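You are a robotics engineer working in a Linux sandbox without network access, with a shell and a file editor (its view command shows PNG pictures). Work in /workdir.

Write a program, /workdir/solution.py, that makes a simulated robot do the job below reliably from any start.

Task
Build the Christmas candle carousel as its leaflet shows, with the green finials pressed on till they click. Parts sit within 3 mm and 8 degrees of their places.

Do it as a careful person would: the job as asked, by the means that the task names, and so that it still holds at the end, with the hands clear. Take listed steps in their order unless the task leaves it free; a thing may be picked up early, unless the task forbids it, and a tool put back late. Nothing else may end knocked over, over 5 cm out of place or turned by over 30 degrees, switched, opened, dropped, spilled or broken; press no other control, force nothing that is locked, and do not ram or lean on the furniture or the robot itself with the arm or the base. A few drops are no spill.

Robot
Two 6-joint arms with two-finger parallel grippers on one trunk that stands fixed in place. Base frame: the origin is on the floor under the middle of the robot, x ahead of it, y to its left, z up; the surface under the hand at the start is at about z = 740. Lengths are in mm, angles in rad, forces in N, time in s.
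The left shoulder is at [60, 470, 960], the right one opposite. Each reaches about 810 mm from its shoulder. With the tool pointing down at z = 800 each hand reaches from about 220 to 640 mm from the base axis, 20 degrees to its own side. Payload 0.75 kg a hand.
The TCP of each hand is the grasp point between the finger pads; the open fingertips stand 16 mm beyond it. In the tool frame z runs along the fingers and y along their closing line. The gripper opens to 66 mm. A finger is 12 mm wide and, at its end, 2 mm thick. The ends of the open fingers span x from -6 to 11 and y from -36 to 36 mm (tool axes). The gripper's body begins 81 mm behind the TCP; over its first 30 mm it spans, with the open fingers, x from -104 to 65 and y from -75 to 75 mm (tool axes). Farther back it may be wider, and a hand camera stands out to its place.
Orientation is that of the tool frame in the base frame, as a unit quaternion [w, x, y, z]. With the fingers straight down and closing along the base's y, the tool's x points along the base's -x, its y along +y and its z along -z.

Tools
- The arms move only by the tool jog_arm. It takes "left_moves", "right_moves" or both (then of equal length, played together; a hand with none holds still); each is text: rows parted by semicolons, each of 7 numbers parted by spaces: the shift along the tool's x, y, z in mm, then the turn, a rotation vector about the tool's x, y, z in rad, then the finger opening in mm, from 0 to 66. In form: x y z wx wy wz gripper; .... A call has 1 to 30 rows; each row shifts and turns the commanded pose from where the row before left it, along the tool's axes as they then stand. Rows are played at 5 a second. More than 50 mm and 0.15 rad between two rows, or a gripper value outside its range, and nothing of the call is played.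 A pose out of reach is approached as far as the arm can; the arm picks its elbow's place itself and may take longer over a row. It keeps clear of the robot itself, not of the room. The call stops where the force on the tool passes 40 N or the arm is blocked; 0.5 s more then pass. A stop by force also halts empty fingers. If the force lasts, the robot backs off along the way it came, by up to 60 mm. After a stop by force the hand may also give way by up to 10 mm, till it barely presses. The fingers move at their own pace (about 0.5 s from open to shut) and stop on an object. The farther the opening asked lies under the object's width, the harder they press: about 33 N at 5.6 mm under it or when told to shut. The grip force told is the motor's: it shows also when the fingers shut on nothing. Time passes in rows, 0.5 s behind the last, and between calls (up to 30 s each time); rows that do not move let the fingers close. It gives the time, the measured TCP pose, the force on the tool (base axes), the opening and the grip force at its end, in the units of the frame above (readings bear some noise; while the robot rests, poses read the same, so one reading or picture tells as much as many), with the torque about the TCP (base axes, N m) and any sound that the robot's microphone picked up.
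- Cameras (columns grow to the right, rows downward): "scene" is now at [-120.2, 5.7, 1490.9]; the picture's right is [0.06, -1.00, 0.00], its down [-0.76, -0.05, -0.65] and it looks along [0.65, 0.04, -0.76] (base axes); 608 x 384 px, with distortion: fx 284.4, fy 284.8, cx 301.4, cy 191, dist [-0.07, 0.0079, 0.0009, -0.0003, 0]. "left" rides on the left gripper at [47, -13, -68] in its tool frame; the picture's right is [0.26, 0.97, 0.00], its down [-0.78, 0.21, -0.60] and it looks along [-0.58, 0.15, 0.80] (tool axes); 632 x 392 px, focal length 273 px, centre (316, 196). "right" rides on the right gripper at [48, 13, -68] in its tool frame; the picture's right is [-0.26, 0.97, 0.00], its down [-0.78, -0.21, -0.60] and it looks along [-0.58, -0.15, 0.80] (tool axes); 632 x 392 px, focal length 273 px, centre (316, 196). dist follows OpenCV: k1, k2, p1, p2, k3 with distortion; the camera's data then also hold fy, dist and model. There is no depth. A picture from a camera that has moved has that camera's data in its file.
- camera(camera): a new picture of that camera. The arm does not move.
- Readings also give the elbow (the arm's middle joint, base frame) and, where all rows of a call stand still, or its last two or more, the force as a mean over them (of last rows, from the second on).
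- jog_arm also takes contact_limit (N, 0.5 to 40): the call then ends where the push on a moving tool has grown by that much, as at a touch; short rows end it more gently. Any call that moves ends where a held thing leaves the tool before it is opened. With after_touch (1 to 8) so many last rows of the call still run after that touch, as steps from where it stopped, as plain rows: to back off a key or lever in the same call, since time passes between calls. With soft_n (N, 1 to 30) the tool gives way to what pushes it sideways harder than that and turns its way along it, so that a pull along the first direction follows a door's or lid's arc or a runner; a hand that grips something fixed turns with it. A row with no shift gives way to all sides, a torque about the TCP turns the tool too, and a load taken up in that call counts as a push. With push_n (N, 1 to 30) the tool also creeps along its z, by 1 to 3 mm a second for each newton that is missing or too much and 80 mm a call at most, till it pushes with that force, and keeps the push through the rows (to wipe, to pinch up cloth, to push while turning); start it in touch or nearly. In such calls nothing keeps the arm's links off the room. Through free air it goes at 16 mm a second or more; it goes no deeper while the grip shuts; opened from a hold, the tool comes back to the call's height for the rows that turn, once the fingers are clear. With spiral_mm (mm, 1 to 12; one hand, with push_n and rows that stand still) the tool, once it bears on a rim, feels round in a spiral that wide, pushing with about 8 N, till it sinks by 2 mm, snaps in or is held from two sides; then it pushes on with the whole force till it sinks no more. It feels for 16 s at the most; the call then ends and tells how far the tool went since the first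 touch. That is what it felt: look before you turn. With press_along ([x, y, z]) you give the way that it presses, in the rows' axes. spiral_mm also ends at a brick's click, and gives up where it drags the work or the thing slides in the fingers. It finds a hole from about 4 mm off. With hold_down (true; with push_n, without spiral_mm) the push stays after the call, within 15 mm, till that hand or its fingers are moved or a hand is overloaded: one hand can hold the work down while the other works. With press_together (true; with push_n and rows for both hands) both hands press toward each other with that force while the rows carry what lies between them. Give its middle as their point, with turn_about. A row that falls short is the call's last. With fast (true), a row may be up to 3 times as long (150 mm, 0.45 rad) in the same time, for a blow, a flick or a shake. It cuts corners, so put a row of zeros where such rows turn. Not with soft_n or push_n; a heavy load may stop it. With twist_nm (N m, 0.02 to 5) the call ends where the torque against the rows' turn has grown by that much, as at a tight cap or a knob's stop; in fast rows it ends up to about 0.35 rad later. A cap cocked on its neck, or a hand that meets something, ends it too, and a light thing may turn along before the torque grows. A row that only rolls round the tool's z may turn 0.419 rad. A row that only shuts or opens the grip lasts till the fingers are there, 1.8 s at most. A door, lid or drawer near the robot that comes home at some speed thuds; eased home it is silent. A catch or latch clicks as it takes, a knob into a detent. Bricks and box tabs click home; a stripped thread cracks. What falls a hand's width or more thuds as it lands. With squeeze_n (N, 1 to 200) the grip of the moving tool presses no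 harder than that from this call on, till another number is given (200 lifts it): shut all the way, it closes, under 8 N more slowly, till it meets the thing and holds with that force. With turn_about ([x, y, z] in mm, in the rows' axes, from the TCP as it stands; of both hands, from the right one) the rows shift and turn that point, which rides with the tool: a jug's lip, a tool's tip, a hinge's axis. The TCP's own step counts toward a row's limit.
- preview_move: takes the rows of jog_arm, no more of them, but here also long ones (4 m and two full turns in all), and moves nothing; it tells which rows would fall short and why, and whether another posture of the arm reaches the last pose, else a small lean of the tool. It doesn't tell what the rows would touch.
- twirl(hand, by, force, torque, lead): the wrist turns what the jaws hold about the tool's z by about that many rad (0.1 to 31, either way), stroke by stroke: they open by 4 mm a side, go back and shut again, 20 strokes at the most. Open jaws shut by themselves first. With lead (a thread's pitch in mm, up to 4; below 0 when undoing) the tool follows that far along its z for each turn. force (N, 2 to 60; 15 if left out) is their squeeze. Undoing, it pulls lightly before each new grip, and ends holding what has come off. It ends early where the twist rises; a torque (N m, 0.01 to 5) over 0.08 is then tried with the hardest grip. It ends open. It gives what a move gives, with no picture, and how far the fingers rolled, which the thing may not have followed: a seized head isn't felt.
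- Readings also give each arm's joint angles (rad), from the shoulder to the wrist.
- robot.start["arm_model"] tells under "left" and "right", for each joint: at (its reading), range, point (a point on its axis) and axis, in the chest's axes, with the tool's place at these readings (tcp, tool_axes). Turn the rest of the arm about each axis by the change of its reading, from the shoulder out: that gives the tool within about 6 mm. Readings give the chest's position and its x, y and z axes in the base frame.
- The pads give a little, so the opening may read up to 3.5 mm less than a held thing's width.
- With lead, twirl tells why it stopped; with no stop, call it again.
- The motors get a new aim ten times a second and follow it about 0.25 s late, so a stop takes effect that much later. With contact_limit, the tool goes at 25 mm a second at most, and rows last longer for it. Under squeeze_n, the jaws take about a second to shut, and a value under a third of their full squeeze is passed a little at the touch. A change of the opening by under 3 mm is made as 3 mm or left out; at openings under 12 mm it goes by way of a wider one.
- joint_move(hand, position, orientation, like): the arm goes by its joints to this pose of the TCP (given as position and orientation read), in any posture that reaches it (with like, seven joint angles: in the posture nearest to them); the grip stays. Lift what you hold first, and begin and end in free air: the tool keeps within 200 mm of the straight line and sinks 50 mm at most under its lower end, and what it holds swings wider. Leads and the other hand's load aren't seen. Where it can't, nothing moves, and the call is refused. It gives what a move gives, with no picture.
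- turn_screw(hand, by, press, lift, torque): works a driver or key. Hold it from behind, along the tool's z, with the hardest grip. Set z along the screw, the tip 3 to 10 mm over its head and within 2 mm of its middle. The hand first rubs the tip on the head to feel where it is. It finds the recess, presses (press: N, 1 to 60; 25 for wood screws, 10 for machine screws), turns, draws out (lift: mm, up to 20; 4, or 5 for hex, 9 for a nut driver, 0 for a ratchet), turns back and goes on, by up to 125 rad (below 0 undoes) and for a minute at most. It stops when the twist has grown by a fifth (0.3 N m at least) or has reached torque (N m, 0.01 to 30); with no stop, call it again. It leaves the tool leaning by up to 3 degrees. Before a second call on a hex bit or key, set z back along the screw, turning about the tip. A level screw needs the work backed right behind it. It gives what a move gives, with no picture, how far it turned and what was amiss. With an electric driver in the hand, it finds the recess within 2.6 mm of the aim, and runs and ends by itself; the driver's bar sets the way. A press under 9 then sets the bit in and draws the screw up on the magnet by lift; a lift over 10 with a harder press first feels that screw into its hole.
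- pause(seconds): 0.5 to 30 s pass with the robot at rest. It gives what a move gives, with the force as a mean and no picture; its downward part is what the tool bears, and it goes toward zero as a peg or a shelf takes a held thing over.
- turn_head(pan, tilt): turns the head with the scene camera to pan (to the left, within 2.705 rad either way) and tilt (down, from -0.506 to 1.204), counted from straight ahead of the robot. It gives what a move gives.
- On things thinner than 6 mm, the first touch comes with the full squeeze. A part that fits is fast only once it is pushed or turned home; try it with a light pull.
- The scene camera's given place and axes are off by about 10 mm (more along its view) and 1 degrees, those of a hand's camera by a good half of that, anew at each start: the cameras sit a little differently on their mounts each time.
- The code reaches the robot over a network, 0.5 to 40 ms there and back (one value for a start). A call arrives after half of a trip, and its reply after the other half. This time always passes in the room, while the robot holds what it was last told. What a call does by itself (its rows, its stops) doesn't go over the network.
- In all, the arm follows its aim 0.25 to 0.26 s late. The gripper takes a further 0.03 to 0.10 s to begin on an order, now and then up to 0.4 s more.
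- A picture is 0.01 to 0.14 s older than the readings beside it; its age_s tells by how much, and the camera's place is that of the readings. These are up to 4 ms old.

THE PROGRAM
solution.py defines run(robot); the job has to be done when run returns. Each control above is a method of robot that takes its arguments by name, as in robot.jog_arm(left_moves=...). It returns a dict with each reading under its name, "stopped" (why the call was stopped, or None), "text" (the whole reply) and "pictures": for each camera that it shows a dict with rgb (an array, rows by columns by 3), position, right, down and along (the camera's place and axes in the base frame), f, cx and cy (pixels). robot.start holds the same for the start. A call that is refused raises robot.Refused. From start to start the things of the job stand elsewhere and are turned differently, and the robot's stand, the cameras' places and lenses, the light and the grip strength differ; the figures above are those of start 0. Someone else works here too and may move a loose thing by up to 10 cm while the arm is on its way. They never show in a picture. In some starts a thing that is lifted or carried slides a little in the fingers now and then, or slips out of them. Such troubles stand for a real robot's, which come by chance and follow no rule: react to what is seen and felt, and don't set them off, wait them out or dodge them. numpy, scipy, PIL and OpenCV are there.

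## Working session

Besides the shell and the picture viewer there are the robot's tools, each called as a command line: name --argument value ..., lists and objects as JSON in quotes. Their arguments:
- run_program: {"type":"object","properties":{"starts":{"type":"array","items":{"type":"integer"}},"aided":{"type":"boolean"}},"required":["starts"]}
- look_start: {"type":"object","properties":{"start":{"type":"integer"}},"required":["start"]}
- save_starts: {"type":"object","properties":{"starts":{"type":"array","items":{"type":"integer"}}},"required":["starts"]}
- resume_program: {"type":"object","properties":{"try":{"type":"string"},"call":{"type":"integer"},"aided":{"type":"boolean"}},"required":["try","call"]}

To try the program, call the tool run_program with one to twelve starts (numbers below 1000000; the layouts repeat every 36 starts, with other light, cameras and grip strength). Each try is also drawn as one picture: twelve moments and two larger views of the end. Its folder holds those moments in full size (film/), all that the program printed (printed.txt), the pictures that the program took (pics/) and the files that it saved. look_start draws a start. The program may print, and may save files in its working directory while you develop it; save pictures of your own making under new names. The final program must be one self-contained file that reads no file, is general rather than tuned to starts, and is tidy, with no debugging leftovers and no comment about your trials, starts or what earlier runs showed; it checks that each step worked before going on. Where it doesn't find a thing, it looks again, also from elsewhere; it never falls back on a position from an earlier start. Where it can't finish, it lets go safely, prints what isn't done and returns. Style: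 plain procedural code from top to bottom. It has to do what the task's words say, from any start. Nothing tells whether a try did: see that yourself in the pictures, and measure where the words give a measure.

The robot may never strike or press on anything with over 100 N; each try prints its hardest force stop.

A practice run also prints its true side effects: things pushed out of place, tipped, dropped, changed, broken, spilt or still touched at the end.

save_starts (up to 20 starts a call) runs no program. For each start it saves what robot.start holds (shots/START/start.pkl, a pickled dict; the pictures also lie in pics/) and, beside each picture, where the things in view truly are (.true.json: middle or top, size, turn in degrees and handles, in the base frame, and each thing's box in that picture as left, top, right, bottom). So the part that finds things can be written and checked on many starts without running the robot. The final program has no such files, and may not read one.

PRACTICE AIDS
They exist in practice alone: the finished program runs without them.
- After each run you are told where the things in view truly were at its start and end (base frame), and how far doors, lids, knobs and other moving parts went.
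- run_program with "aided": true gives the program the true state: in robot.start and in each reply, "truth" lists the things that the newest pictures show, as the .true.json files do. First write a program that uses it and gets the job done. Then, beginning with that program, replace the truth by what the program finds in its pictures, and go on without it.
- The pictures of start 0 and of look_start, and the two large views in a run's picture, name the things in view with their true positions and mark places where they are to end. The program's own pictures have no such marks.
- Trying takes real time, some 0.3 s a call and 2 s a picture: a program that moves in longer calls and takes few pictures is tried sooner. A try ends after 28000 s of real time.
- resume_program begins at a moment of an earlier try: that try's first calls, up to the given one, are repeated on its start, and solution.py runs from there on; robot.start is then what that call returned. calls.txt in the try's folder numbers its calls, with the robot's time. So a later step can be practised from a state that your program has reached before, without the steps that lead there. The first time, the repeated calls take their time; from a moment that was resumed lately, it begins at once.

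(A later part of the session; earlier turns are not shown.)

run_program --starts '[148,157,166,168,163,137,138,139,140,141,142,143]'

```text
start 148: the program ran to its end; ended at 1467 s after 1178 calls; force stops 0; side effects: none; picture: runs/028_start148/film.png
truly, at the start (base frame, mm): turned pillar middle [586.0, 286.0, 811.0], turned -90.0 degrees; carousel candle middle [532.0, 286.0, 782.0], turned -90.0 degrees; turned pillar middle [586.0, 232.0, 811.0], turned -90.0 degrees; carousel candle middle [532.0, 232.0, 782.0], turned -90.0 degrees; turned pillar middle [586.0, 178.0, 811.0], turned -90.0 degrees; carousel candle middle [532.0, 178.0, 782.0], turned -90.0 degrees; turned pillar middle [586.0, 124.0, 811.0], turned -90.0 degrees; carousel candle middle [532.0, 124.0, 782.0], turned -90.0 degrees; carol singer middle [505.0, 349.0, 749.0], turned 1.0 degrees; carol singer middle [488.0, 266.0, 783.0], turned 13.0 degrees; carol singer middle [458.0, 117.0, 783.0], turned 76.0 degrees; carousel platform middle [572.0, -256.0, 831.0], turned -88.0 degrees; red top cross middle [378.0, -316.0, 769.0], turned 29.0 degrees; wooden rotor middle [581.0, -455.0, 776.0], turned -175.0 degrees; green finial middle [461.0, 372.0, 748.0], turned -180.0 degrees; green finial middle [436.0, 251.0, 766.0], turned -101.0 degrees
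truly, at the end (base frame, mm): turned pillar middle [432.0, -14.0, 826.0], turned -121.0 degrees; carousel candle middle [463.0, 42.0, 796.0], turned -96.0 degrees; turned pillar middle [526.0, 30.0, 827.0], turned -155.0 degrees; carousel candle middle [421.0, -77.0, 796.0], turned -155.0 degrees; turned pillar middle [477.0, -109.0, 827.0], turned -159.0 degrees; carousel candle middle [582.0, -1.0, 796.0], turned -157.0 degrees; turned pillar middle [571.0, -64.0, 826.0], turned -173.0 degrees; carousel candle middle [540.0, -119.0, 796.0], turned -114.0 degrees; carol singer middle [477.0, -21.0, 805.0], turned -79.0 degrees; carol singer middle [530.0, -26.0, 805.0], turned -106.0 degrees; carol singer middle [499.0, -70.0, 805.0], turned 110.0 degrees; carousel platform middle [501.0, -39.0, 846.0], turned -126.0 degrees; red top cross middle [501.0, -39.0, 884.0], turned 115.0 degrees; wooden rotor middle [501.0, -39.0, 933.0], turned -156.0 degrees; green finial middle [526.0, 30.0, 894.0], turned 62.0 degrees; green finial middle [477.0, -109.0, 894.0], turned 130.0 degrees
[c1178 v309] END calls 1178 robot s 1467.40 real 2443.88 cpu 197.69

start 157: the program ran to its end; ended at 1202 s after 987 calls; force stops 0; side effects: none; picture: runs/028_start157/film.png
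truly, at the start (base frame, mm): turned pillar middle [611.0, 279.0, 811.0], turned -89.0 degrees; carousel candle middle [557.0, 279.0, 782.0], turned -89.0 degrees; turned pillar middle [612.0, 225.0, 811.0], turned -89.0 degrees; carousel candle middle [558.0, 225.0, 782.0], turned -89.0 degrees; turned pillar middle [612.0, 171.0, 811.0], turned -89.0 degrees; carousel candle middle [558.0, 171.0, 782.0], turned -89.0 degrees; turned pillar middle [613.0, 117.0, 811.0], turned -89.0 degrees; carousel candle middle [559.0, 117.0, 782.0], turned -89.0 degrees; carol singer middle [497.0, 192.0, 783.0], turned -13.0 degrees; carol singer middle [453.0, 97.0, 783.0], turned -92.0 degrees; carol singer middle [489.0, 149.0, 783.0], turned 171.0 degrees; carousel platform middle [592.0, -243.0, 831.0], turned -82.0 degrees; red top cross middle [426.0, -286.0, 769.0], turned -82.0 degrees; wooden rotor middle [536.0, -450.0, 776.0], turned -167.0 degrees; green finial middle [486.0, 380.0, 748.0], turned 126.0 degrees; green finial middle [489.0, 224.0, 766.0], turned -97.0 degrees
truly, at the end (base frame, mm): turned pillar middle [431.0, -23.0, 826.0], turned -128.0 degrees; carousel candle middle [460.0, 34.0, 796.0], turned -113.0 degrees; turned pillar middle [523.0, 26.0, 827.0], turned -151.0 degrees; carousel candle middle [422.0, -86.0, 796.0], turned -159.0 degrees; turned pillar middle [572.0, -67.0, 826.0], turned -150.0 degrees; carousel candle middle [543.0, -123.0, 796.0], turned -57.0 degrees; turned pillar middle [480.0, -115.0, 827.0], turned -135.0 degrees; carousel candle middle [580.0, -4.0, 796.0], turned -162.0 degrees; carol singer middle [490.0, -16.0, 805.0], turned 7.0 degrees; carol singer middle [532.0, -48.0, 805.0], turned -17.0 degrees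; carol singer middle [483.0, -70.0, 805.0], turned 138.0 degrees; carousel platform middle [501.0, -45.0, 846.0], turned -37.0 degrees; red top cross middle [501.0, -44.0, 884.0], turned 28.0 degrees; wooden rotor middle [501.0, -45.0, 933.0], turned -67.0 degrees; green finial middle [431.0, -23.0, 894.0], turned -158.0 degrees; green finial middle [523.0, 26.0, 894.0], turned 60.0 degrees
[c987 v282] END calls 987 robot s 1202.30 real 2046.98 cpu 152.13

start 166: the program ran to its end; ended at 812 s after 569 calls; force stops 0; side effects: none; picture: runs/028_start166/film.png
truly, at the start (base frame, mm): turned pillar middle [501.0, 382.0, 811.0], turned -90.0 degrees; carousel candle middle [447.0, 382.0, 782.0], turned -90.0 degrees; turned pillar middle [501.0, 328.0, 811.0], turned -90.0 degrees; carousel candle middle [447.0, 328.0, 782.0], turned -90.0 degrees; turned pillar middle [501.0, 274.0, 811.0], turned -90.0 degrees; carousel candle middle [447.0, 274.0, 782.0], turned -90.0 degrees; turned pillar middle [501.0, 220.0, 811.0], turned -90.0 degrees; carousel candle middle [447.0, 220.0, 782.0], turned -90.0 degrees; carol singer middle [401.0, 376.0, 783.0], turned -122.0 degrees; carol singer middle [403.0, 202.0, 783.0], turned 33.0 degrees; carol singer middle [466.0, 441.0, 749.0], turned 172.0 degrees; carousel platform middle [504.0, -134.0, 831.0], turned -85.0 degrees; red top cross middle [306.0, -157.0, 769.0], turned -2.0 degrees; wooden rotor middle [490.0, -339.0, 776.0], turned 88.0 degrees; green finial middle [271.0, 414.0, 748.0], turned 126.0 degrees; green finial middle [320.0, 316.0, 766.0], turned 171.0 degrees
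truly, at the end (base frame, mm): turned pillar middle [501.0, 382.0, 811.0], turned -90.0 degrees; carousel candle middle [281.0, -33.0, 776.0], turned -105.0 degrees; turned pillar middle [501.0, 328.0, 811.0], turned -90.0 degrees; carousel candle middle [447.0, 328.0, 782.0], turned -90.0 degrees; turned pillar middle [501.0, 274.0, 811.0], turned -90.0 degrees; carousel candle middle [447.0, 274.0, 782.0], turned -90.0 degrees; turned pillar middle [501.0, 220.0, 811.0], turned -90.0 degrees; carousel candle middle [447.0, 220.0, 782.0], turned -90.0 degrees; carol singer middle [380.0, 30.0, 805.0], turned -158.0 degrees; carol singer middle [430.0, 50.0, 805.0], turned -148.0 degrees; carol singer middle [519.0, 146.0, 749.0], turned 52.0 degrees; carousel platform middle [399.0, 55.0, 846.0], turned -39.0 degrees; red top cross middle [306.0, -157.0, 769.0], turned -2.0 degrees; wooden rotor middle [490.0, -339.0, 776.0], turned 88.0 degrees; green finial middle [271.0, 414.0, 748.0], turned 126.0 degrees; green finial middle [320.0, 316.0, 766.0], turned 170.0 degrees
Stopped because there is no way to set a singer.
Not done: singer, 2 of 3 in place.
Not done: pillar, 0 of 4 in place.
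Not done: cross, 0 of 1 in place.
Not done: finial, 0 of 4 in place.
Not done: candle, 0 of 4 in place.
Not done: rotor, 0 of 1 in place.
[c569 v133] END calls 569 robot s 811.90 real 1365.50 cpu 213.12

start 168: the program ran to its end; ended at 1259 s after 1010 calls; force stops 0; side effects: none; picture: runs/028_start168/film.png
truly, at the start (base frame, mm): turned pillar middle [539.0, 383.0, 811.0], turned -92.0 degrees; carousel candle middle [485.0, 385.0, 782.0], turned -92.0 degrees; turned pillar middle [537.0, 329.0, 811.0], turned -92.0 degrees; carousel candle middle [483.0, 331.0, 782.0], turned -92.0 degrees; turned pillar middle [536.0, 275.0, 811.0], turned -92.0 degrees; carousel candle middle [482.0, 277.0, 782.0], turned -92.0 degrees; turned pillar middle [534.0, 221.0, 811.0], turned -92.0 degrees; carousel candle middle [480.0, 223.0, 782.0], turned -92.0 degrees; carol singer middle [430.0, 359.0, 783.0], turned -92.0 degrees; carol singer middle [309.0, 234.0, 749.0], turned -103.0 degrees; carol singer middle [443.0, 410.0, 783.0], turned 177.0 degrees; carousel platform middle [556.0, -156.0, 831.0], turned -95.0 degrees; red top cross middle [349.0, -148.0, 769.0], turned -116.0 degrees; wooden rotor middle [474.0, -350.0, 776.0], turned 96.0 degrees; green finial middle [317.0, 342.0, 748.0], turned -2.0 degrees; green finial middle [421.0, 275.0, 766.0], turned -16.0 degrees
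truly, at the end (base frame, mm): turned pillar middle [378.0, 85.0, 826.0], turned -149.0 degrees; carousel candle middle [408.0, 141.0, 796.0], turned -155.0 degrees; turned pillar middle [472.0, 132.0, 826.0], turned -139.0 degrees; carousel candle middle [368.0, 22.0, 796.0], turned -101.0 degrees; turned pillar middle [424.0, -8.0, 826.0], turned -108.0 degrees; carousel candle middle [528.0, 101.0, 796.0], turned 109.0 degrees; turned pillar middle [518.0, 38.0, 826.0], turned 156.0 degrees; carousel candle middle [488.0, -18.0, 796.0], turned 9.0 degrees; carol singer middle [445.0, 31.0, 805.0], turned -120.0 degrees; carol singer middle [422.0, 79.0, 805.0], turned 47.0 degrees; carol singer middle [475.0, 75.0, 805.0], turned 4.0 degrees; carousel platform middle [448.0, 62.0, 846.0], turned -124.0 degrees; red top cross middle [448.0, 61.0, 884.0], turned -64.0 degrees; wooden rotor middle [448.0, 62.0, 933.0], turned -110.0 degrees; green finial middle [378.0, 85.0, 894.0], turned 128.0 degrees; green finial middle [424.0, -8.0, 894.0], turned -175.0 degrees
[c1010 v276] END calls 1010 robot s 1259.40 real 2116.43 cpu 156.69

start 163: the program ran to its end; ended at 2435 s after 956 calls; force stops 0; side effects: carousel singer is still touched; picture: runs/028_start163/film.png
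truly, at the start (base frame, mm): turned pillar middle [567.0, 271.0, 811.0], turned -94.0 degrees; carousel candle middle [513.0, 274.0, 782.0], turned -94.0 degrees; turned pillar middle [564.0, 217.0, 811.0], turned -94.0 degrees; carousel candle middle [510.0, 220.0, 782.0], turned -94.0 degrees; turned pillar middle [560.0, 163.0, 811.0], turned -94.0 degrees; carousel candle middle [507.0, 166.0, 782.0], turned -94.0 degrees; turned pillar middle [557.0, 109.0, 811.0], turned -94.0 degrees; carousel candle middle [503.0, 113.0, 782.0], turned -94.0 degrees; carol singer middle [426.0, 177.0, 783.0], turned 82.0 degrees; carol singer middle [594.0, 106.0, 765.0], turned 151.0 degrees; carol singer middle [404.0, 215.0, 783.0], turned 155.0 degrees; carousel platform middle [555.0, -239.0, 831.0], turned -86.0 degrees; red top cross middle [374.0, -333.0, 769.0], turned -21.0 degrees; wooden rotor middle [557.0, -441.0, 776.0], turned 8.0 degrees; green finial middle [303.0, 353.0, 748.0], turned 154.0 degrees; green finial middle [434.0, 101.0, 766.0], turned 81.0 degrees
truly, at the end (base frame, mm): turned pillar middle [570.0, 263.0, 811.0], turned -96.0 degrees; carousel candle middle [517.0, 267.0, 782.0], turned -101.0 degrees; turned pillar middle [566.0, 209.0, 811.0], turned -95.0 degrees; carousel candle middle [512.0, 213.0, 782.0], turned -101.0 degrees; turned pillar middle [561.0, 155.0, 811.0], turned -95.0 degrees; carousel candle middle [507.0, 160.0, 782.0], turned -96.0 degrees; turned pillar middle [557.0, 100.0, 811.0], turned -101.0 degrees; carousel candle middle [503.0, 106.0, 782.0], turned -95.0 degrees; carol singer middle [481.0, -49.0, 805.0], turned -87.0 degrees; carol singer middle [242.0, 468.0, 1089.0], turned 137.0 degrees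; carol singer middle [431.0, -69.0, 805.0], turned 61.0 degrees; carousel platform middle [450.0, -44.0, 846.0], turned -80.0 degrees; red top cross middle [375.0, -333.0, 769.0], turned -21.0 degrees; wooden rotor middle [557.0, -442.0, 776.0], turned 7.0 degrees; green finial middle [303.0, 353.0, 748.0], turned 154.0 degrees; green finial middle [434.0, 99.0, 766.0], turned 68.0 degrees
Stopped because 69.0 is not a number from 0 to 66.
Not done: singer, 2 of 3 in place.
Not done: pillar, 0 of 4 in place.
Not done: cross, 0 of 1 in place.
Not done: finial, 0 of 4 in place.
Not done: candle, 0 of 4 in place.
Not done: rotor, 0 of 1 in place.
[c956 v282] END calls 956 robot s 2435.40 real 4194.08 cpu 1420.37

start 137: the program ran to its end; ended at 1238 s after 1025 calls; force stops 0; side effects: none; picture: runs/028_start137/film.png
truly, at the start (base frame, mm): turned pillar middle [586.0, 336.0, 811.0], turned -90.0 degrees; carousel candle middle [532.0, 336.0, 782.0], turned -90.0 degrees; turned pillar middle [586.0, 282.0, 811.0], turned -90.0 degrees; carousel candle middle [532.0, 282.0, 782.0], turned -90.0 degrees; turned pillar middle [586.0, 228.0, 811.0], turned -90.0 degrees; carousel candle middle [532.0, 228.0, 782.0], turned -90.0 degrees; turned pillar middle [586.0, 174.0, 811.0], turned -90.0 degrees; carousel candle middle [532.0, 174.0, 782.0], turned -90.0 degrees; carol singer middle [479.0, 160.0, 783.0], turned -35.0 degrees; carol singer middle [474.0, 265.0, 783.0], turned 81.0 degrees; carol singer middle [623.0, 358.0, 765.0], turned -37.0 degrees; carousel platform middle [603.0, -211.0, 831.0], turned -88.0 degrees; red top cross middle [434.0, -236.0, 769.0], turned -88.0 degrees; wooden rotor middle [573.0, -350.0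, 776.0], turned -88.0 degrees; green finial middle [363.0, 351.0, 748.0], turned 146.0 degrees; green finial middle [370.0, 289.0, 748.0], turned -156.0 degrees
truly, at the end (base frame, mm): turned pillar middle [428.0, 32.0, 826.0], turned -130.0 degrees; carousel candle middle [459.0, 89.0, 796.0], turned -93.0 degrees; turned pillar middle [521.0, 79.0, 826.0], turned -144.0 degrees; carousel candle middle [419.0, -30.0, 796.0], turned -99.0 degrees; turned pillar middle [475.0, -60.0, 826.0], turned -122.0 degrees; carousel candle middle [577.0, 50.0, 796.0], turned 144.0 degrees; turned pillar middle [568.0, -13.0, 827.0], turned 168.0 degrees; carousel candle middle [538.0, -70.0, 796.0], turned -10.0 degrees; carol singer middle [497.0, -21.0, 805.0], turned -70.0 degrees; carol singer middle [526.0, 24.0, 805.0], turned -67.0 degrees; carol singer middle [472.0, 27.0, 805.0], turned 24.0 degrees; carousel platform middle [498.0, 10.0, 846.0], turned -123.0 degrees; red top cross middle [498.0, 10.0, 884.0], turned 27.0 degrees; wooden rotor middle [498.0, 10.0, 933.0], turned -18.0 degrees; green finial middle [521.0, 79.0, 894.0], turned 91.0 degrees; green finial middle [428.0, 32.0, 894.0], turned -124.0 degrees
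[c1025 v285] END calls 1025 robot s 1238.30 real 2142.48 cpu 162.08

start 138: the program ran to its end; ended at 1287 s after 1038 calls; force stops 0; side effects: none; picture: runs/028_start138/film.png
truly, at the start (base frame, mm): turned pillar middle [536.0, 286.0, 811.0], turned -90.0 degrees; carousel candle middle [482.0, 286.0, 782.0], turned -90.0 degrees; turned pillar middle [536.0, 232.0, 811.0], turned -90.0 degrees; carousel candle middle [482.0, 232.0, 782.0], turned -90.0 degrees; turned pillar middle [536.0, 178.0, 811.0], turned -90.0 degrees; carousel candle middle [482.0, 178.0, 782.0], turned -90.0 degrees; turned pillar middle [536.0, 124.0, 811.0], turned -90.0 degrees; carousel candle middle [482.0, 124.0, 782.0], turned -90.0 degrees; carol singer middle [450.0, 213.0, 783.0], turned -144.0 degrees; carol singer middle [385.0, 145.0, 783.0], turned 66.0 degrees; carol singer middle [361.0, 103.0, 783.0], turned -14.0 degrees; carousel platform middle [530.0, -260.0, 831.0], turned -90.0 degrees; red top cross middle [360.0, -281.0, 769.0], turned -90.0 degrees; wooden rotor middle [496.0, -398.0, 776.0], turned -90.0 degrees; green finial middle [307.0, 316.0, 748.0], turned 160.0 degrees; green finial middle [560.0, 78.0, 748.0], turned -110.0 degrees
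truly, at the end (base frame, mm): turned pillar middle [381.0, -13.0, 826.0], turned -133.0 degrees; carousel candle middle [413.0, 42.0, 796.0], turned -79.0 degrees; turned pillar middle [476.0, 30.0, 826.0], turned -156.0 degrees; carousel candle middle [370.0, -76.0, 796.0], turned -105.0 degrees; turned pillar middle [425.0, -108.0, 826.0], turned -125.0 degrees; carousel candle middle [531.0, -2.0, 796.0], turned 131.0 degrees; turned pillar middle [519.0, -65.0, 826.0], turned 144.0 degrees; carousel candle middle [488.0, -120.0, 796.0], turned -18.0 degrees; carol singer middle [438.0, -11.0, 805.0], turned 90.0 degrees; carol singer middle [433.0, -64.0, 805.0], turned 83.0 degrees; carol singer middle [481.0, -42.0, 805.0], turned 11.0 degrees; carousel platform middle [450.0, -39.0, 846.0], turned -35.0 degrees; red top cross middle [450.0, -39.0, 884.0], turned 25.0 degrees; wooden rotor middle [451.0, -40.0, 933.0], turned -65.0 degrees; green finial middle [381.0, -13.0, 894.0], turned 159.0 degrees; green finial middle [425.0, -108.0, 894.0], turned 78.0 degrees
[c1038 v290] END calls 1038 robot s 1287.40 real 2121.48 cpu 159.68

start 139: the program ran to its end; ended at 1370 s after 1073 calls; force stops 1, the hardest at 40 N; side effects: none; picture: runs/028_start139/film.png
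truly, at the start (base frame, mm): turned pillar middle [536.0, 336.0, 811.0], turned -90.0 degrees; carousel candle middle [482.0, 336.0, 782.0], turned -90.0 degrees; turned pillar middle [536.0, 282.0, 811.0], turned -90.0 degrees; carousel candle middle [482.0, 282.0, 782.0], turned -90.0 degrees; turned pillar middle [536.0, 228.0, 811.0], turned -90.0 degrees; carousel candle middle [482.0, 228.0, 782.0], turned -90.0 degrees; turned pillar middle [536.0, 174.0, 811.0], turned -90.0 degrees; carousel candle middle [482.0, 174.0, 782.0], turned -90.0 degrees; carol singer middle [382.0, 229.0, 783.0], turned 58.0 degrees; carol singer middle [410.0, 308.0, 783.0], turned 20.0 degrees; carol singer middle [566.0, 114.0, 749.0], turned 0.0 degrees; carousel platform middle [541.0, -225.0, 831.0], turned -88.0 degrees; red top cross middle [371.0, -249.0, 769.0], turned -88.0 degrees; wooden rotor middle [413.0, -419.0, 776.0], turned 168.0 degrees; green finial middle [310.0, 334.0, 748.0], turned 132.0 degrees; green finial middle [338.0, 235.0, 748.0], turned -173.0 degrees
truly, at the end (base frame, mm): turned pillar middle [378.0, 33.0, 826.0], turned -148.0 degrees; carousel candle middle [409.0, 90.0, 796.0], turned -124.0 degrees; turned pillar middle [472.0, 79.0, 826.0], turned -153.0 degrees; carousel candle middle [368.0, -30.0, 796.0], turned -94.0 degrees; turned pillar middle [425.0, -60.0, 826.0], turned -118.0 degrees; carousel candle middle [528.0, 49.0, 796.0], turned 128.0 degrees; turned pillar middle [518.0, -14.0, 826.0], turned 130.0 degrees; carousel candle middle [488.0, -70.0, 796.0], turned -4.0 degrees; carol singer middle [479.0, 8.0, 805.0], turned -133.0 degrees; carol singer middle [431.0, -15.0, 805.0], turned -40.0 degrees; carol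 singer middle [435.0, 38.0, 805.0], turned 6.0 degrees; carousel platform middle [448.0, 10.0, 846.0], turned -34.0 degrees; red top cross middle [448.0, 10.0, 884.0], turned -153.0 degrees; wooden rotor middle [448.0, 10.0, 933.0], turned -64.0 degrees; green finial middle [472.0, 79.0, 894.0], turned 40.0 degrees; green finial middle [378.0, 33.0, 894.0], turned -59.0 degrees
[c1073 v288] END calls 1073 robot s 1370.00 real 2235.98 cpu 183.95

start 140: the program ran to its end; ended at 1268 s after 1032 calls; force stops 2, the hardest at 41 N; side effects: none; picture: runs/028_start140/film.png
truly, at the start (base frame, mm): turned pillar middle [542.0, 325.0, 811.0], turned -90.0 degrees; carousel candle middle [488.0, 324.0, 782.0], turned -90.0 degrees; turned pillar middle [542.0, 271.0, 811.0], turned -90.0 degrees; carousel candle middle [488.0, 270.0, 782.0], turned -90.0 degrees; turned pillar middle [542.0, 217.0, 811.0], turned -90.0 degrees; carousel candle middle [488.0, 216.0, 782.0], turned -90.0 degrees; turned pillar middle [542.0, 163.0, 811.0], turned -90.0 degrees; carousel candle middle [488.0, 162.0, 782.0], turned -90.0 degrees; carol singer middle [446.0, 282.0, 783.0], turned 146.0 degrees; carol singer middle [438.0, 392.0, 749.0], turned -7.0 degrees; carol singer middle [406.0, 290.0, 783.0], turned -103.0 degrees; carousel platform middle [541.0, -193.0, 831.0], turned -87.0 degrees; red top cross middle [372.0, -221.0, 769.0], turned -87.0 degrees; wooden rotor middle [433.0, -401.0, 776.0], turned 44.0 degrees; green finial middle [299.0, 333.0, 748.0], turned 92.0 degrees; green finial middle [357.0, 249.0, 766.0], turned -167.0 degrees
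truly, at the end (base frame, mm): turned pillar middle [378.0, 36.0, 826.0], turned -131.0 degrees; carousel candle middle [410.0, 91.0, 796.0], turned -135.0 degrees; turned pillar middle [473.0, 78.0, 826.0], turned -151.0 degrees; carousel candle middle [365.0, -27.0, 796.0], turned -89.0 degrees; turned pillar middle [420.0, -59.0, 826.0], turned -115.0 degrees; carousel candle middle [528.0, 46.0, 796.0], turned 136.0 degrees; turned pillar middle [515.0, -17.0, 826.0], turned 134.0 degrees; carousel candle middle [482.0, -71.0, 796.0], turned 43.0 degrees; carol singer middle [474.0, 24.0, 805.0], turned -2.0 degrees; carol singer middle [421.0, 28.0, 805.0], turned -99.0 degrees; carol singer middle [444.0, -21.0, 805.0], turned -150.0 degrees; carousel platform middle [446.0, 10.0, 846.0], turned -5.0 degrees; red top cross middle [446.0, 10.0, 884.0], turned -156.0 degrees; wooden rotor middle [446.0, 10.0, 933.0], turned 142.0 degrees; green finial middle [378.0, 36.0, 894.0], turned 179.0 degrees; green finial middle [420.0, -59.0, 894.0], turned -161.0 degrees
[c1032 v285] END calls 1032 robot s 1268.20 real 2141.57 cpu 152.87

start 141: the program ran to its end; ended at 1389 s after 1134 calls; force stops 2, the hardest at 40 N; side effects: none; picture: runs/028_start141/film.png
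truly, at the start (base frame, mm): turned pillar middle [586.0, 386.0, 811.0], turned -90.0 degrees; carousel candle middle [532.0, 386.0, 782.0], turned -90.0 degrees; turned pillar middle [586.0, 332.0, 811.0], turned -90.0 degrees; carousel candle middle [532.0, 332.0, 782.0], turned -90.0 degrees; turned pillar middle [586.0, 278.0, 811.0], turned -90.0 degrees; carousel candle middle [532.0, 278.0, 782.0], turned -90.0 degrees; turned pillar middle [586.0, 224.0, 811.0], turned -90.0 degrees; carousel candle middle [532.0, 224.0, 782.0], turned -90.0 degrees; carol singer middle [623.0, 208.0, 765.0], turned 142.0 degrees; carol singer middle [438.0, 265.0, 783.0], turned -128.0 degrees; carol singer middle [480.0, 224.0, 783.0], turned -78.0 degrees; carousel platform middle [597.0, -136.0, 831.0], turned -91.0 degrees; red top cross middle [427.0, -154.0, 769.0], turned -91.0 degrees; wooden rotor middle [561.0, -274.0, 776.0], turned -91.0 degrees; green finial middle [411.0, 486.0, 748.0], turned 99.0 degrees; green finial middle [513.0, 184.0, 748.0], turned -82.0 degrees
truly, at the end (base frame, mm): turned pillar middle [428.0, 77.0, 826.0], turned -133.0 degrees; carousel candle middle [458.0, 133.0, 796.0], turned -168.0 degrees; turned pillar middle [521.0, 124.0, 826.0], turned -141.0 degrees; carousel candle middle [419.0, 14.0, 796.0], turned -93.0 degrees; turned pillar middle [476.0, -16.0, 826.0], turned -113.0 degrees; carousel candle middle [577.0, 95.0, 796.0], turned 138.0 degrees; turned pillar middle [568.0, 32.0, 826.0], turned 141.0 degrees; carousel candle middle [539.0, -25.0, 796.0], turned -16.0 degrees; carol singer middle [472.0, 70.0, 805.0], turned 13.0 degrees; carol singer middle [525.0, 70.0, 805.0], turned 58.0 degrees; carol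 singer middle [499.0, 24.0, 805.0], turned -105.0 degrees; carousel platform middle [499.0, 55.0, 846.0], turned -120.0 degrees; red top cross middle [499.0, 55.0, 884.0], turned -153.0 degrees; wooden rotor middle [499.0, 55.0, 933.0], turned 30.0 degrees; green finial middle [521.0, 124.0, 894.0], turned 95.0 degrees; green finial middle [568.0, 32.0, 894.0], turned 140.0 degrees
[c1134 v286] END calls 1134 robot s 1389.40 real 2321.04 cpu 178.80

start 142: the program ran to its end; ended at 1401 s after 1120 calls; force stops 0; side effects: none; picture: runs/028_start142/film.png
truly, at the start (base frame, mm): turned pillar middle [586.0, 336.0, 811.0], turned -90.0 degrees; carousel candle middle [532.0, 336.0, 782.0], turned -90.0 degrees; turned pillar middle [586.0, 282.0, 811.0], turned -90.0 degrees; carousel candle middle [532.0, 282.0, 782.0], turned -90.0 degrees; turned pillar middle [586.0, 228.0, 811.0], turned -90.0 degrees; carousel candle middle [532.0, 228.0, 782.0], turned -90.0 degrees; turned pillar middle [586.0, 174.0, 811.0], turned -90.0 degrees; carousel candle middle [532.0, 174.0, 782.0], turned -90.0 degrees; carol singer middle [489.0, 285.0, 783.0], turned 108.0 degrees; carol singer middle [479.0, 165.0, 783.0], turned -72.0 degrees; carol singer middle [641.0, 182.0, 749.0], turned -132.0 degrees; carousel platform middle [582.0, -205.0, 831.0], turned -92.0 degrees; red top cross middle [411.0, -220.0, 769.0], turned -92.0 degrees; wooden rotor middle [557.0, -409.0, 776.0], turned 168.0 degrees; green finial middle [367.0, 344.0, 748.0], turned -72.0 degrees; green finial middle [528.0, 377.0, 752.0], turned 58.0 degrees
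truly, at the end (base frame, mm): turned pillar middle [427.0, 32.0, 826.0], turned -125.0 degrees; carousel candle middle [456.0, 89.0, 796.0], turned -150.0 degrees; turned pillar middle [520.0, 79.0, 826.0], turned -145.0 degrees; carousel candle middle [418.0, -31.0, 796.0], turned -97.0 degrees; turned pillar middle [567.0, -13.0, 826.0], turned -126.0 degrees; carousel candle middle [575.0, 51.0, 796.0], turned 142.0 degrees; turned pillar middle [475.0, -60.0, 826.0], turned -174.0 degrees; carousel candle middle [538.0, -69.0, 796.0], turned 52.0 degrees; carol singer middle [525.0, 22.0, 805.0], turned -43.0 degrees; carol singer middle [493.0, -20.0, 805.0], turned -106.0 degrees; carol singer middle [472.0, 29.0, 805.0], turned 93.0 degrees; carousel platform middle [497.0, 10.0, 846.0], turned -126.0 degrees; red top cross middle [497.0, 10.0, 884.0], turned -153.0 degrees; wooden rotor middle [497.0, 10.0, 933.0], turned -111.0 degrees; green finial middle [427.0, 32.0, 894.0], turned 38.0 degrees; green finial middle [520.0, 79.0, 894.0], turned -60.0 degrees
[c1120 v309] END calls 1120 robot s 1401.00 real 2379.24 cpu 213.61

start 143: the program ran to its end; ended at 1292 s after 1065 calls; force stops 0; side effects: none; picture: runs/028_start143/film.png
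truly, at the start (base frame, mm): turned pillar middle [514.0, 382.0, 811.0], turned -93.0 degrees; carousel candle middle [460.0, 386.0, 782.0], turned -93.0 degrees; turned pillar middle [511.0, 329.0, 811.0], turned -93.0 degrees; carousel candle middle [457.0, 332.0, 782.0], turned -93.0 degrees; turned pillar middle [508.0, 275.0, 811.0], turned -93.0 degrees; carousel candle middle [454.0, 278.0, 782.0], turned -93.0 degrees; turned pillar middle [505.0, 221.0, 811.0], turned -93.0 degrees; carousel candle middle [451.0, 224.0, 782.0], turned -93.0 degrees; carol singer middle [296.0, 335.0, 749.0], turned -97.0 degrees; carol singer middle [414.0, 364.0, 783.0], turned -29.0 degrees; carol singer middle [372.0, 349.0, 783.0], turned -93.0 degrees; carousel platform middle [539.0, -149.0, 831.0], turned -88.0 degrees; red top cross middle [332.0, -172.0, 769.0], turned -94.0 degrees; wooden rotor middle [478.0, -347.0, 776.0], turned -1.0 degrees; green finial middle [356.0, 461.0, 748.0], turned 171.0 degrees; green finial middle [580.0, 391.0, 748.0], turned -94.0 degrees
truly, at the end (base frame, mm): turned pillar middle [380.0, 82.0, 826.0], turned -155.0 degrees; carousel candle middle [410.0, 139.0, 796.0], turned -179.0 degrees; turned pillar middle [472.0, 130.0, 826.0], turned -146.0 degrees; carousel candle middle [371.0, 19.0, 796.0], turned -53.0 degrees; turned pillar middle [426.0, -10.0, 826.0], turned -169.0 degrees; carousel candle middle [529.0, 100.0, 796.0], turned 109.0 degrees; turned pillar middle [520.0, 37.0, 826.0], turned 154.0 degrees; carousel candle middle [490.0, -20.0, 796.0], turned -30.0 degrees; carol singer middle [423.0, 77.0, 805.0], turned 129.0 degrees; carol singer middle [477.0, 74.0, 805.0], turned -179.0 degrees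; carol singer middle [448.0, 29.0, 805.0], turned -144.0 degrees; carousel platform middle [450.0, 60.0, 846.0], turned -123.0 degrees; red top cross middle [450.0, 60.0, 884.0], turned 27.0 degrees; wooden rotor middle [450.0, 60.0, 933.0], turned 117.0 degrees; green finial middle [520.0, 37.0, 894.0], turned 50.0 degrees; green finial middle [380.0, 82.0, 894.0], turned -131.0 degrees
[c1065 v292] END calls 1065 robot s 1292.20 real 2101.15 cpu 165.30
```

```bash
cd /workdir; X='settle\|approach\|down\|press\|inspect\|measure\|track\|route room\|SAVE' ./lg 28_166 'SAVE s3' | cut -c1-160 | head -24; echo; X='settle\|approach\|down\|press\|inspect\|measure\|track\|route room\|SAVE\|hold' ./lg 28_163 'SAVE s3' | cut -c1-140 | head -60; grep -h "TROUBLE" runs/028_start1{48,57,68,37,38,39,40,41,42,43}/log.txt; grep -c "rescue" runs/028*/log.txt | grep -v ":0"
```

```text
[c317 v81] plan singer total [inf] direct [inf] pick [inf] seat [0.5 1.35]
[c317 v81] clearing [('candle', array([444., 383., 781.]))]
[c317 v81] hold candle left at [444. 383. 744.] lean 0 grasp 10 alpha 15 bent 1 open 30.00 cost 0.14
[c317 v81] hold candle left at [280. -36. 740.] lean 0 grasp 10 alpha 15 bent 1 open 30.00 cost 0.10
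[c331 v83] gripped 12.70 14 [16.78 0.63 62.9]
[c349 v89] RESULT candle False 0.78 [-1.32 3.05 -1.24 0.01 0.01 0.]
[c352 v89] plan singer total [inf] direct [inf] pick [3.44] seat [0.51 1.32]
[c352 v89] rescue singer [461. 431. 748.] [inf inf 1.5 inf inf inf]
[c352 v89] hold lump left at [462. 446. 749.] lean 0 grasp 22 alpha 8 bent 1 open 34.00 cost 0.88
[c352 v89] hold lump left at [520. 144. 750.] lean 0 grasp 22 alpha 8 bent 1 open 34.00 cost 0.62
[c363 v91] gripped 16.80 34.00 [30.8 -1.21 8.43]
[c380 v93] examine singer [507.58 153.32 748.07] 89.83 0.86 moved [-0.52 1.17 -0.53]
[c380 v93] plan singer total [inf] direct [inf] pick [1.24] seat [0.5 1.32]
[c380 v93] clearing []
[c380 v93] TROUBLE there is no way to set a singer
[c399 v97] examine singer [507.44 153.26 748.58] 90.85 0.85 moved [-0.13 -0.05 0.51]
[c399 v97] plan singer total [inf] direct [inf] pick [1.25] seat [0.51 1.32]
[c399 v97] clearing []
[c399 v97] TROUBLE there is no way to set a singer
[c417 v101] examine singer [507.56 153.31 748.1] 90.89 0.87 moved [0.12 0.05 -0.49]
[c417 v101] plan singer total [inf] direct [inf] pick [1.24] seat [0.51 1.32]
[c417 v101] clearing []
[c417 v101] TROUBLE there is no way to set a singer
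[c435 v105] examine singer [507.54 153.82 748.06] 90.53 0.87 moved [-0.03 0.51 -0.04]

[c391 v126] spot platform [521. 269. 813.] 15.00 0.31
[c391 v126] spot platform [539. 314. 799.] 14.00 0.30
[c417 v133] examine platform [556.86 347.15 809.98] 17.98 0 moved [0. 0. 0.]
[c459 v146] TROUBLE not to be found: platform
[c469 v149] spot platform [519. 268. 813.] 14.00 0.31
[c478 v152] spot platform [229. 479. 798.] 31.00 0.31
[c486 v154] examine platform [228.82 479.15 797.97] 31.04 0 moved [0. 0. 0.]
[c498 v157] examine platform [453.92 514.89 797.28] 12.81 0 moved [0. 0. 0.]
[c515 v162] examine platform [547.34 302.88 814.26] 21.76 0 moved [0. 0. 0.]
[c515 v162] spot platform [584. -545. 797.] 12.00 0.46
[c517 v162] REFUSED right it found no way there; nothing moved [-0. -1.36 2.15 0. 1.6 -0.]
[c526 v164] examine platform [584.39 -544.89 797.36] 12.12 0 moved [0. 0. 0.]
[c526 v164] explored 0.70 3
[c538 v167] explored 0.70 3
[c546 v169] spot platform [560. -129. 787.] 2.00 0.67
[c554 v171] examine platform [559.66 -129.37 786.52] 1.56 0 moved [0. 0. 0.]
[c554 v171] spot platform [549. 339. 797.] 16.00 0.51
[c564 v173] examine platform [549.02 339.08 796.5] 15.60 0 moved [0. 0. 0.]
[c580 v177] spot platform [572. -296. 796.] 21.00 0.41
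[c587 v179] examine platform [571.82 -295.95 795.72] 20.93 0 moved [0. 0. 0.]
[c587 v179] spot platform [560. -181. 818.] 8.00 0.41
[c587 v179] spot platform [560. -180. 819.] 7.00 0.41
[c587 v179] spot platform [563. -178. 796.] 13.00 0.37
[c587 v179] spot platform [563. -173. 795.] 15.00 0.36
[c587 v179] spot platform [564. -165. 796.] 10.00 0.35
[c587 v179] spot platform [565. -156. 797.] 14.00 0.32
[c587 v179] spot platform [564. -155. 788.] 0.00 0.31
[c587 v179] spot platform [565. -158. 798.] 9.00 0.30
[c587 v179] spot platform [559. -187. 815.] 13.00 0.30
[c587 v179] spot platform [562. -124. 793.] 27.00 0.32
[c587 v179] spot platform [562. -129. 798.] 24.00 0.32
[c587 v179] spot platform [565. -88. 786.] 3.00 0.32
[c587 v179] spot platform [561. -95. 786.] 0.00 0.31
[c587 v179] spot platform [561. -95. 786.] 0.00 0.30
[c598 v182] examine platform [562.25 -123.72 792.79] 27.14 0 moved [0. 0. 0.]
[c609 v185] examine platform [559.56 -181.44 818.1] 7.84 0 moved [0. 0. 0.]
[c628 v190] examine platform [563.3 -160.12 808.7] 31.88 0 moved [0. 0. 0.]
[c628 v190] spot platform [536. 36. 787.] 3.00 0.32
[c640 v193] examine platform [536.26 35.85 787.34] 2.86 0 moved [0. 0. 0.]
[c651 v196] examine platform [234.23 493.05 799.56] 15.22 0 moved [0. 0. 0.]
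[c662 v199] TROUBLE not to be found: platform
[c672 v202] spot platform [527. 288. 815.] 13.00 0.37
[c672 v202] spot platform [524. 286. 813.] 14.00 0.33
[c672 v202] spot platform [531. 290. 796.] 15.00 0.31
[c682 v205] examine platform [526.96 287.78 815.16] 13.39 0 moved [0. 0. 0.]
[c682 v205] spot platform [606. -547. 810.] 13.00 0.49
[c683 v205] explored 0.70 3
[c691 v207] examine platform [605.53 -546.69 810.27] 12.62 0 moved [0. 0. 0.]
[c694 v208] spot platform [564. -163. 786.] 1.00 0.68
[c702 v210] examine platform [563.76 -163.45 786.48] 0.98 0 moved [0. 0. 0.]
[c702 v210] spot platform [581. 273. 816.] 12.00 0.52
[c712 v212] examine platform [581.45 273.26 815.54] 12.06 0 moved [0. 0. 0.]
[c712 v212] spot platform [563. -180. 798.] 40.00 0.72
[c719 v214] examine platform [563.73 -165.04 798.26] 38.68 0.40 moved [1.19 14.97 0.68]
[c719 v214] plan platform total [0.63] direct [0.63] pick [0.1] seat [0.1 0.17]
[c729 v216] TROUBLE the platform is not where it was
[c742 v220] examine platform [563.62 -161.45 802.92] 39.01 0.75 moved [-0.97 -0.85 2.3]
[c742 v220] plan platform total [0.97] direct [0.97] pick [0.17] seat [0.1 0.17]
[c753 v222] gripped 12.50 13.70 [33.65 0.03 58.65]
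[c772 v230] RESULT platform True 0.75 [-0.06 -0.22 0.01 0. 0. 0.04]
[c273 v64] TROUBLE the fingers did not get round the singer
[c891 v225] TROUBLE the candle is not where it was
[c960 v244] TROUBLE the candle is not where it was
[c1024 v261] TROUBLE the candle is not where it was
[c529 v149] TROUBLE the cross is not where it was
[c578 v160] TROUBLE the cross is not where it was
[c173 v43] TROUBLE the fingers did not get round the cup
[c861 v229] TROUBLE the candle is not where it was
[c422 v108] TROUBLE the fingers did not get round the pillar
runs/028_start139/log.txt:2
runs/028_start141/log.txt:2
runs/028_start148/log.txt:1
runs/028_start163/log.txt:1
runs/028_start166/log.txt:1
```

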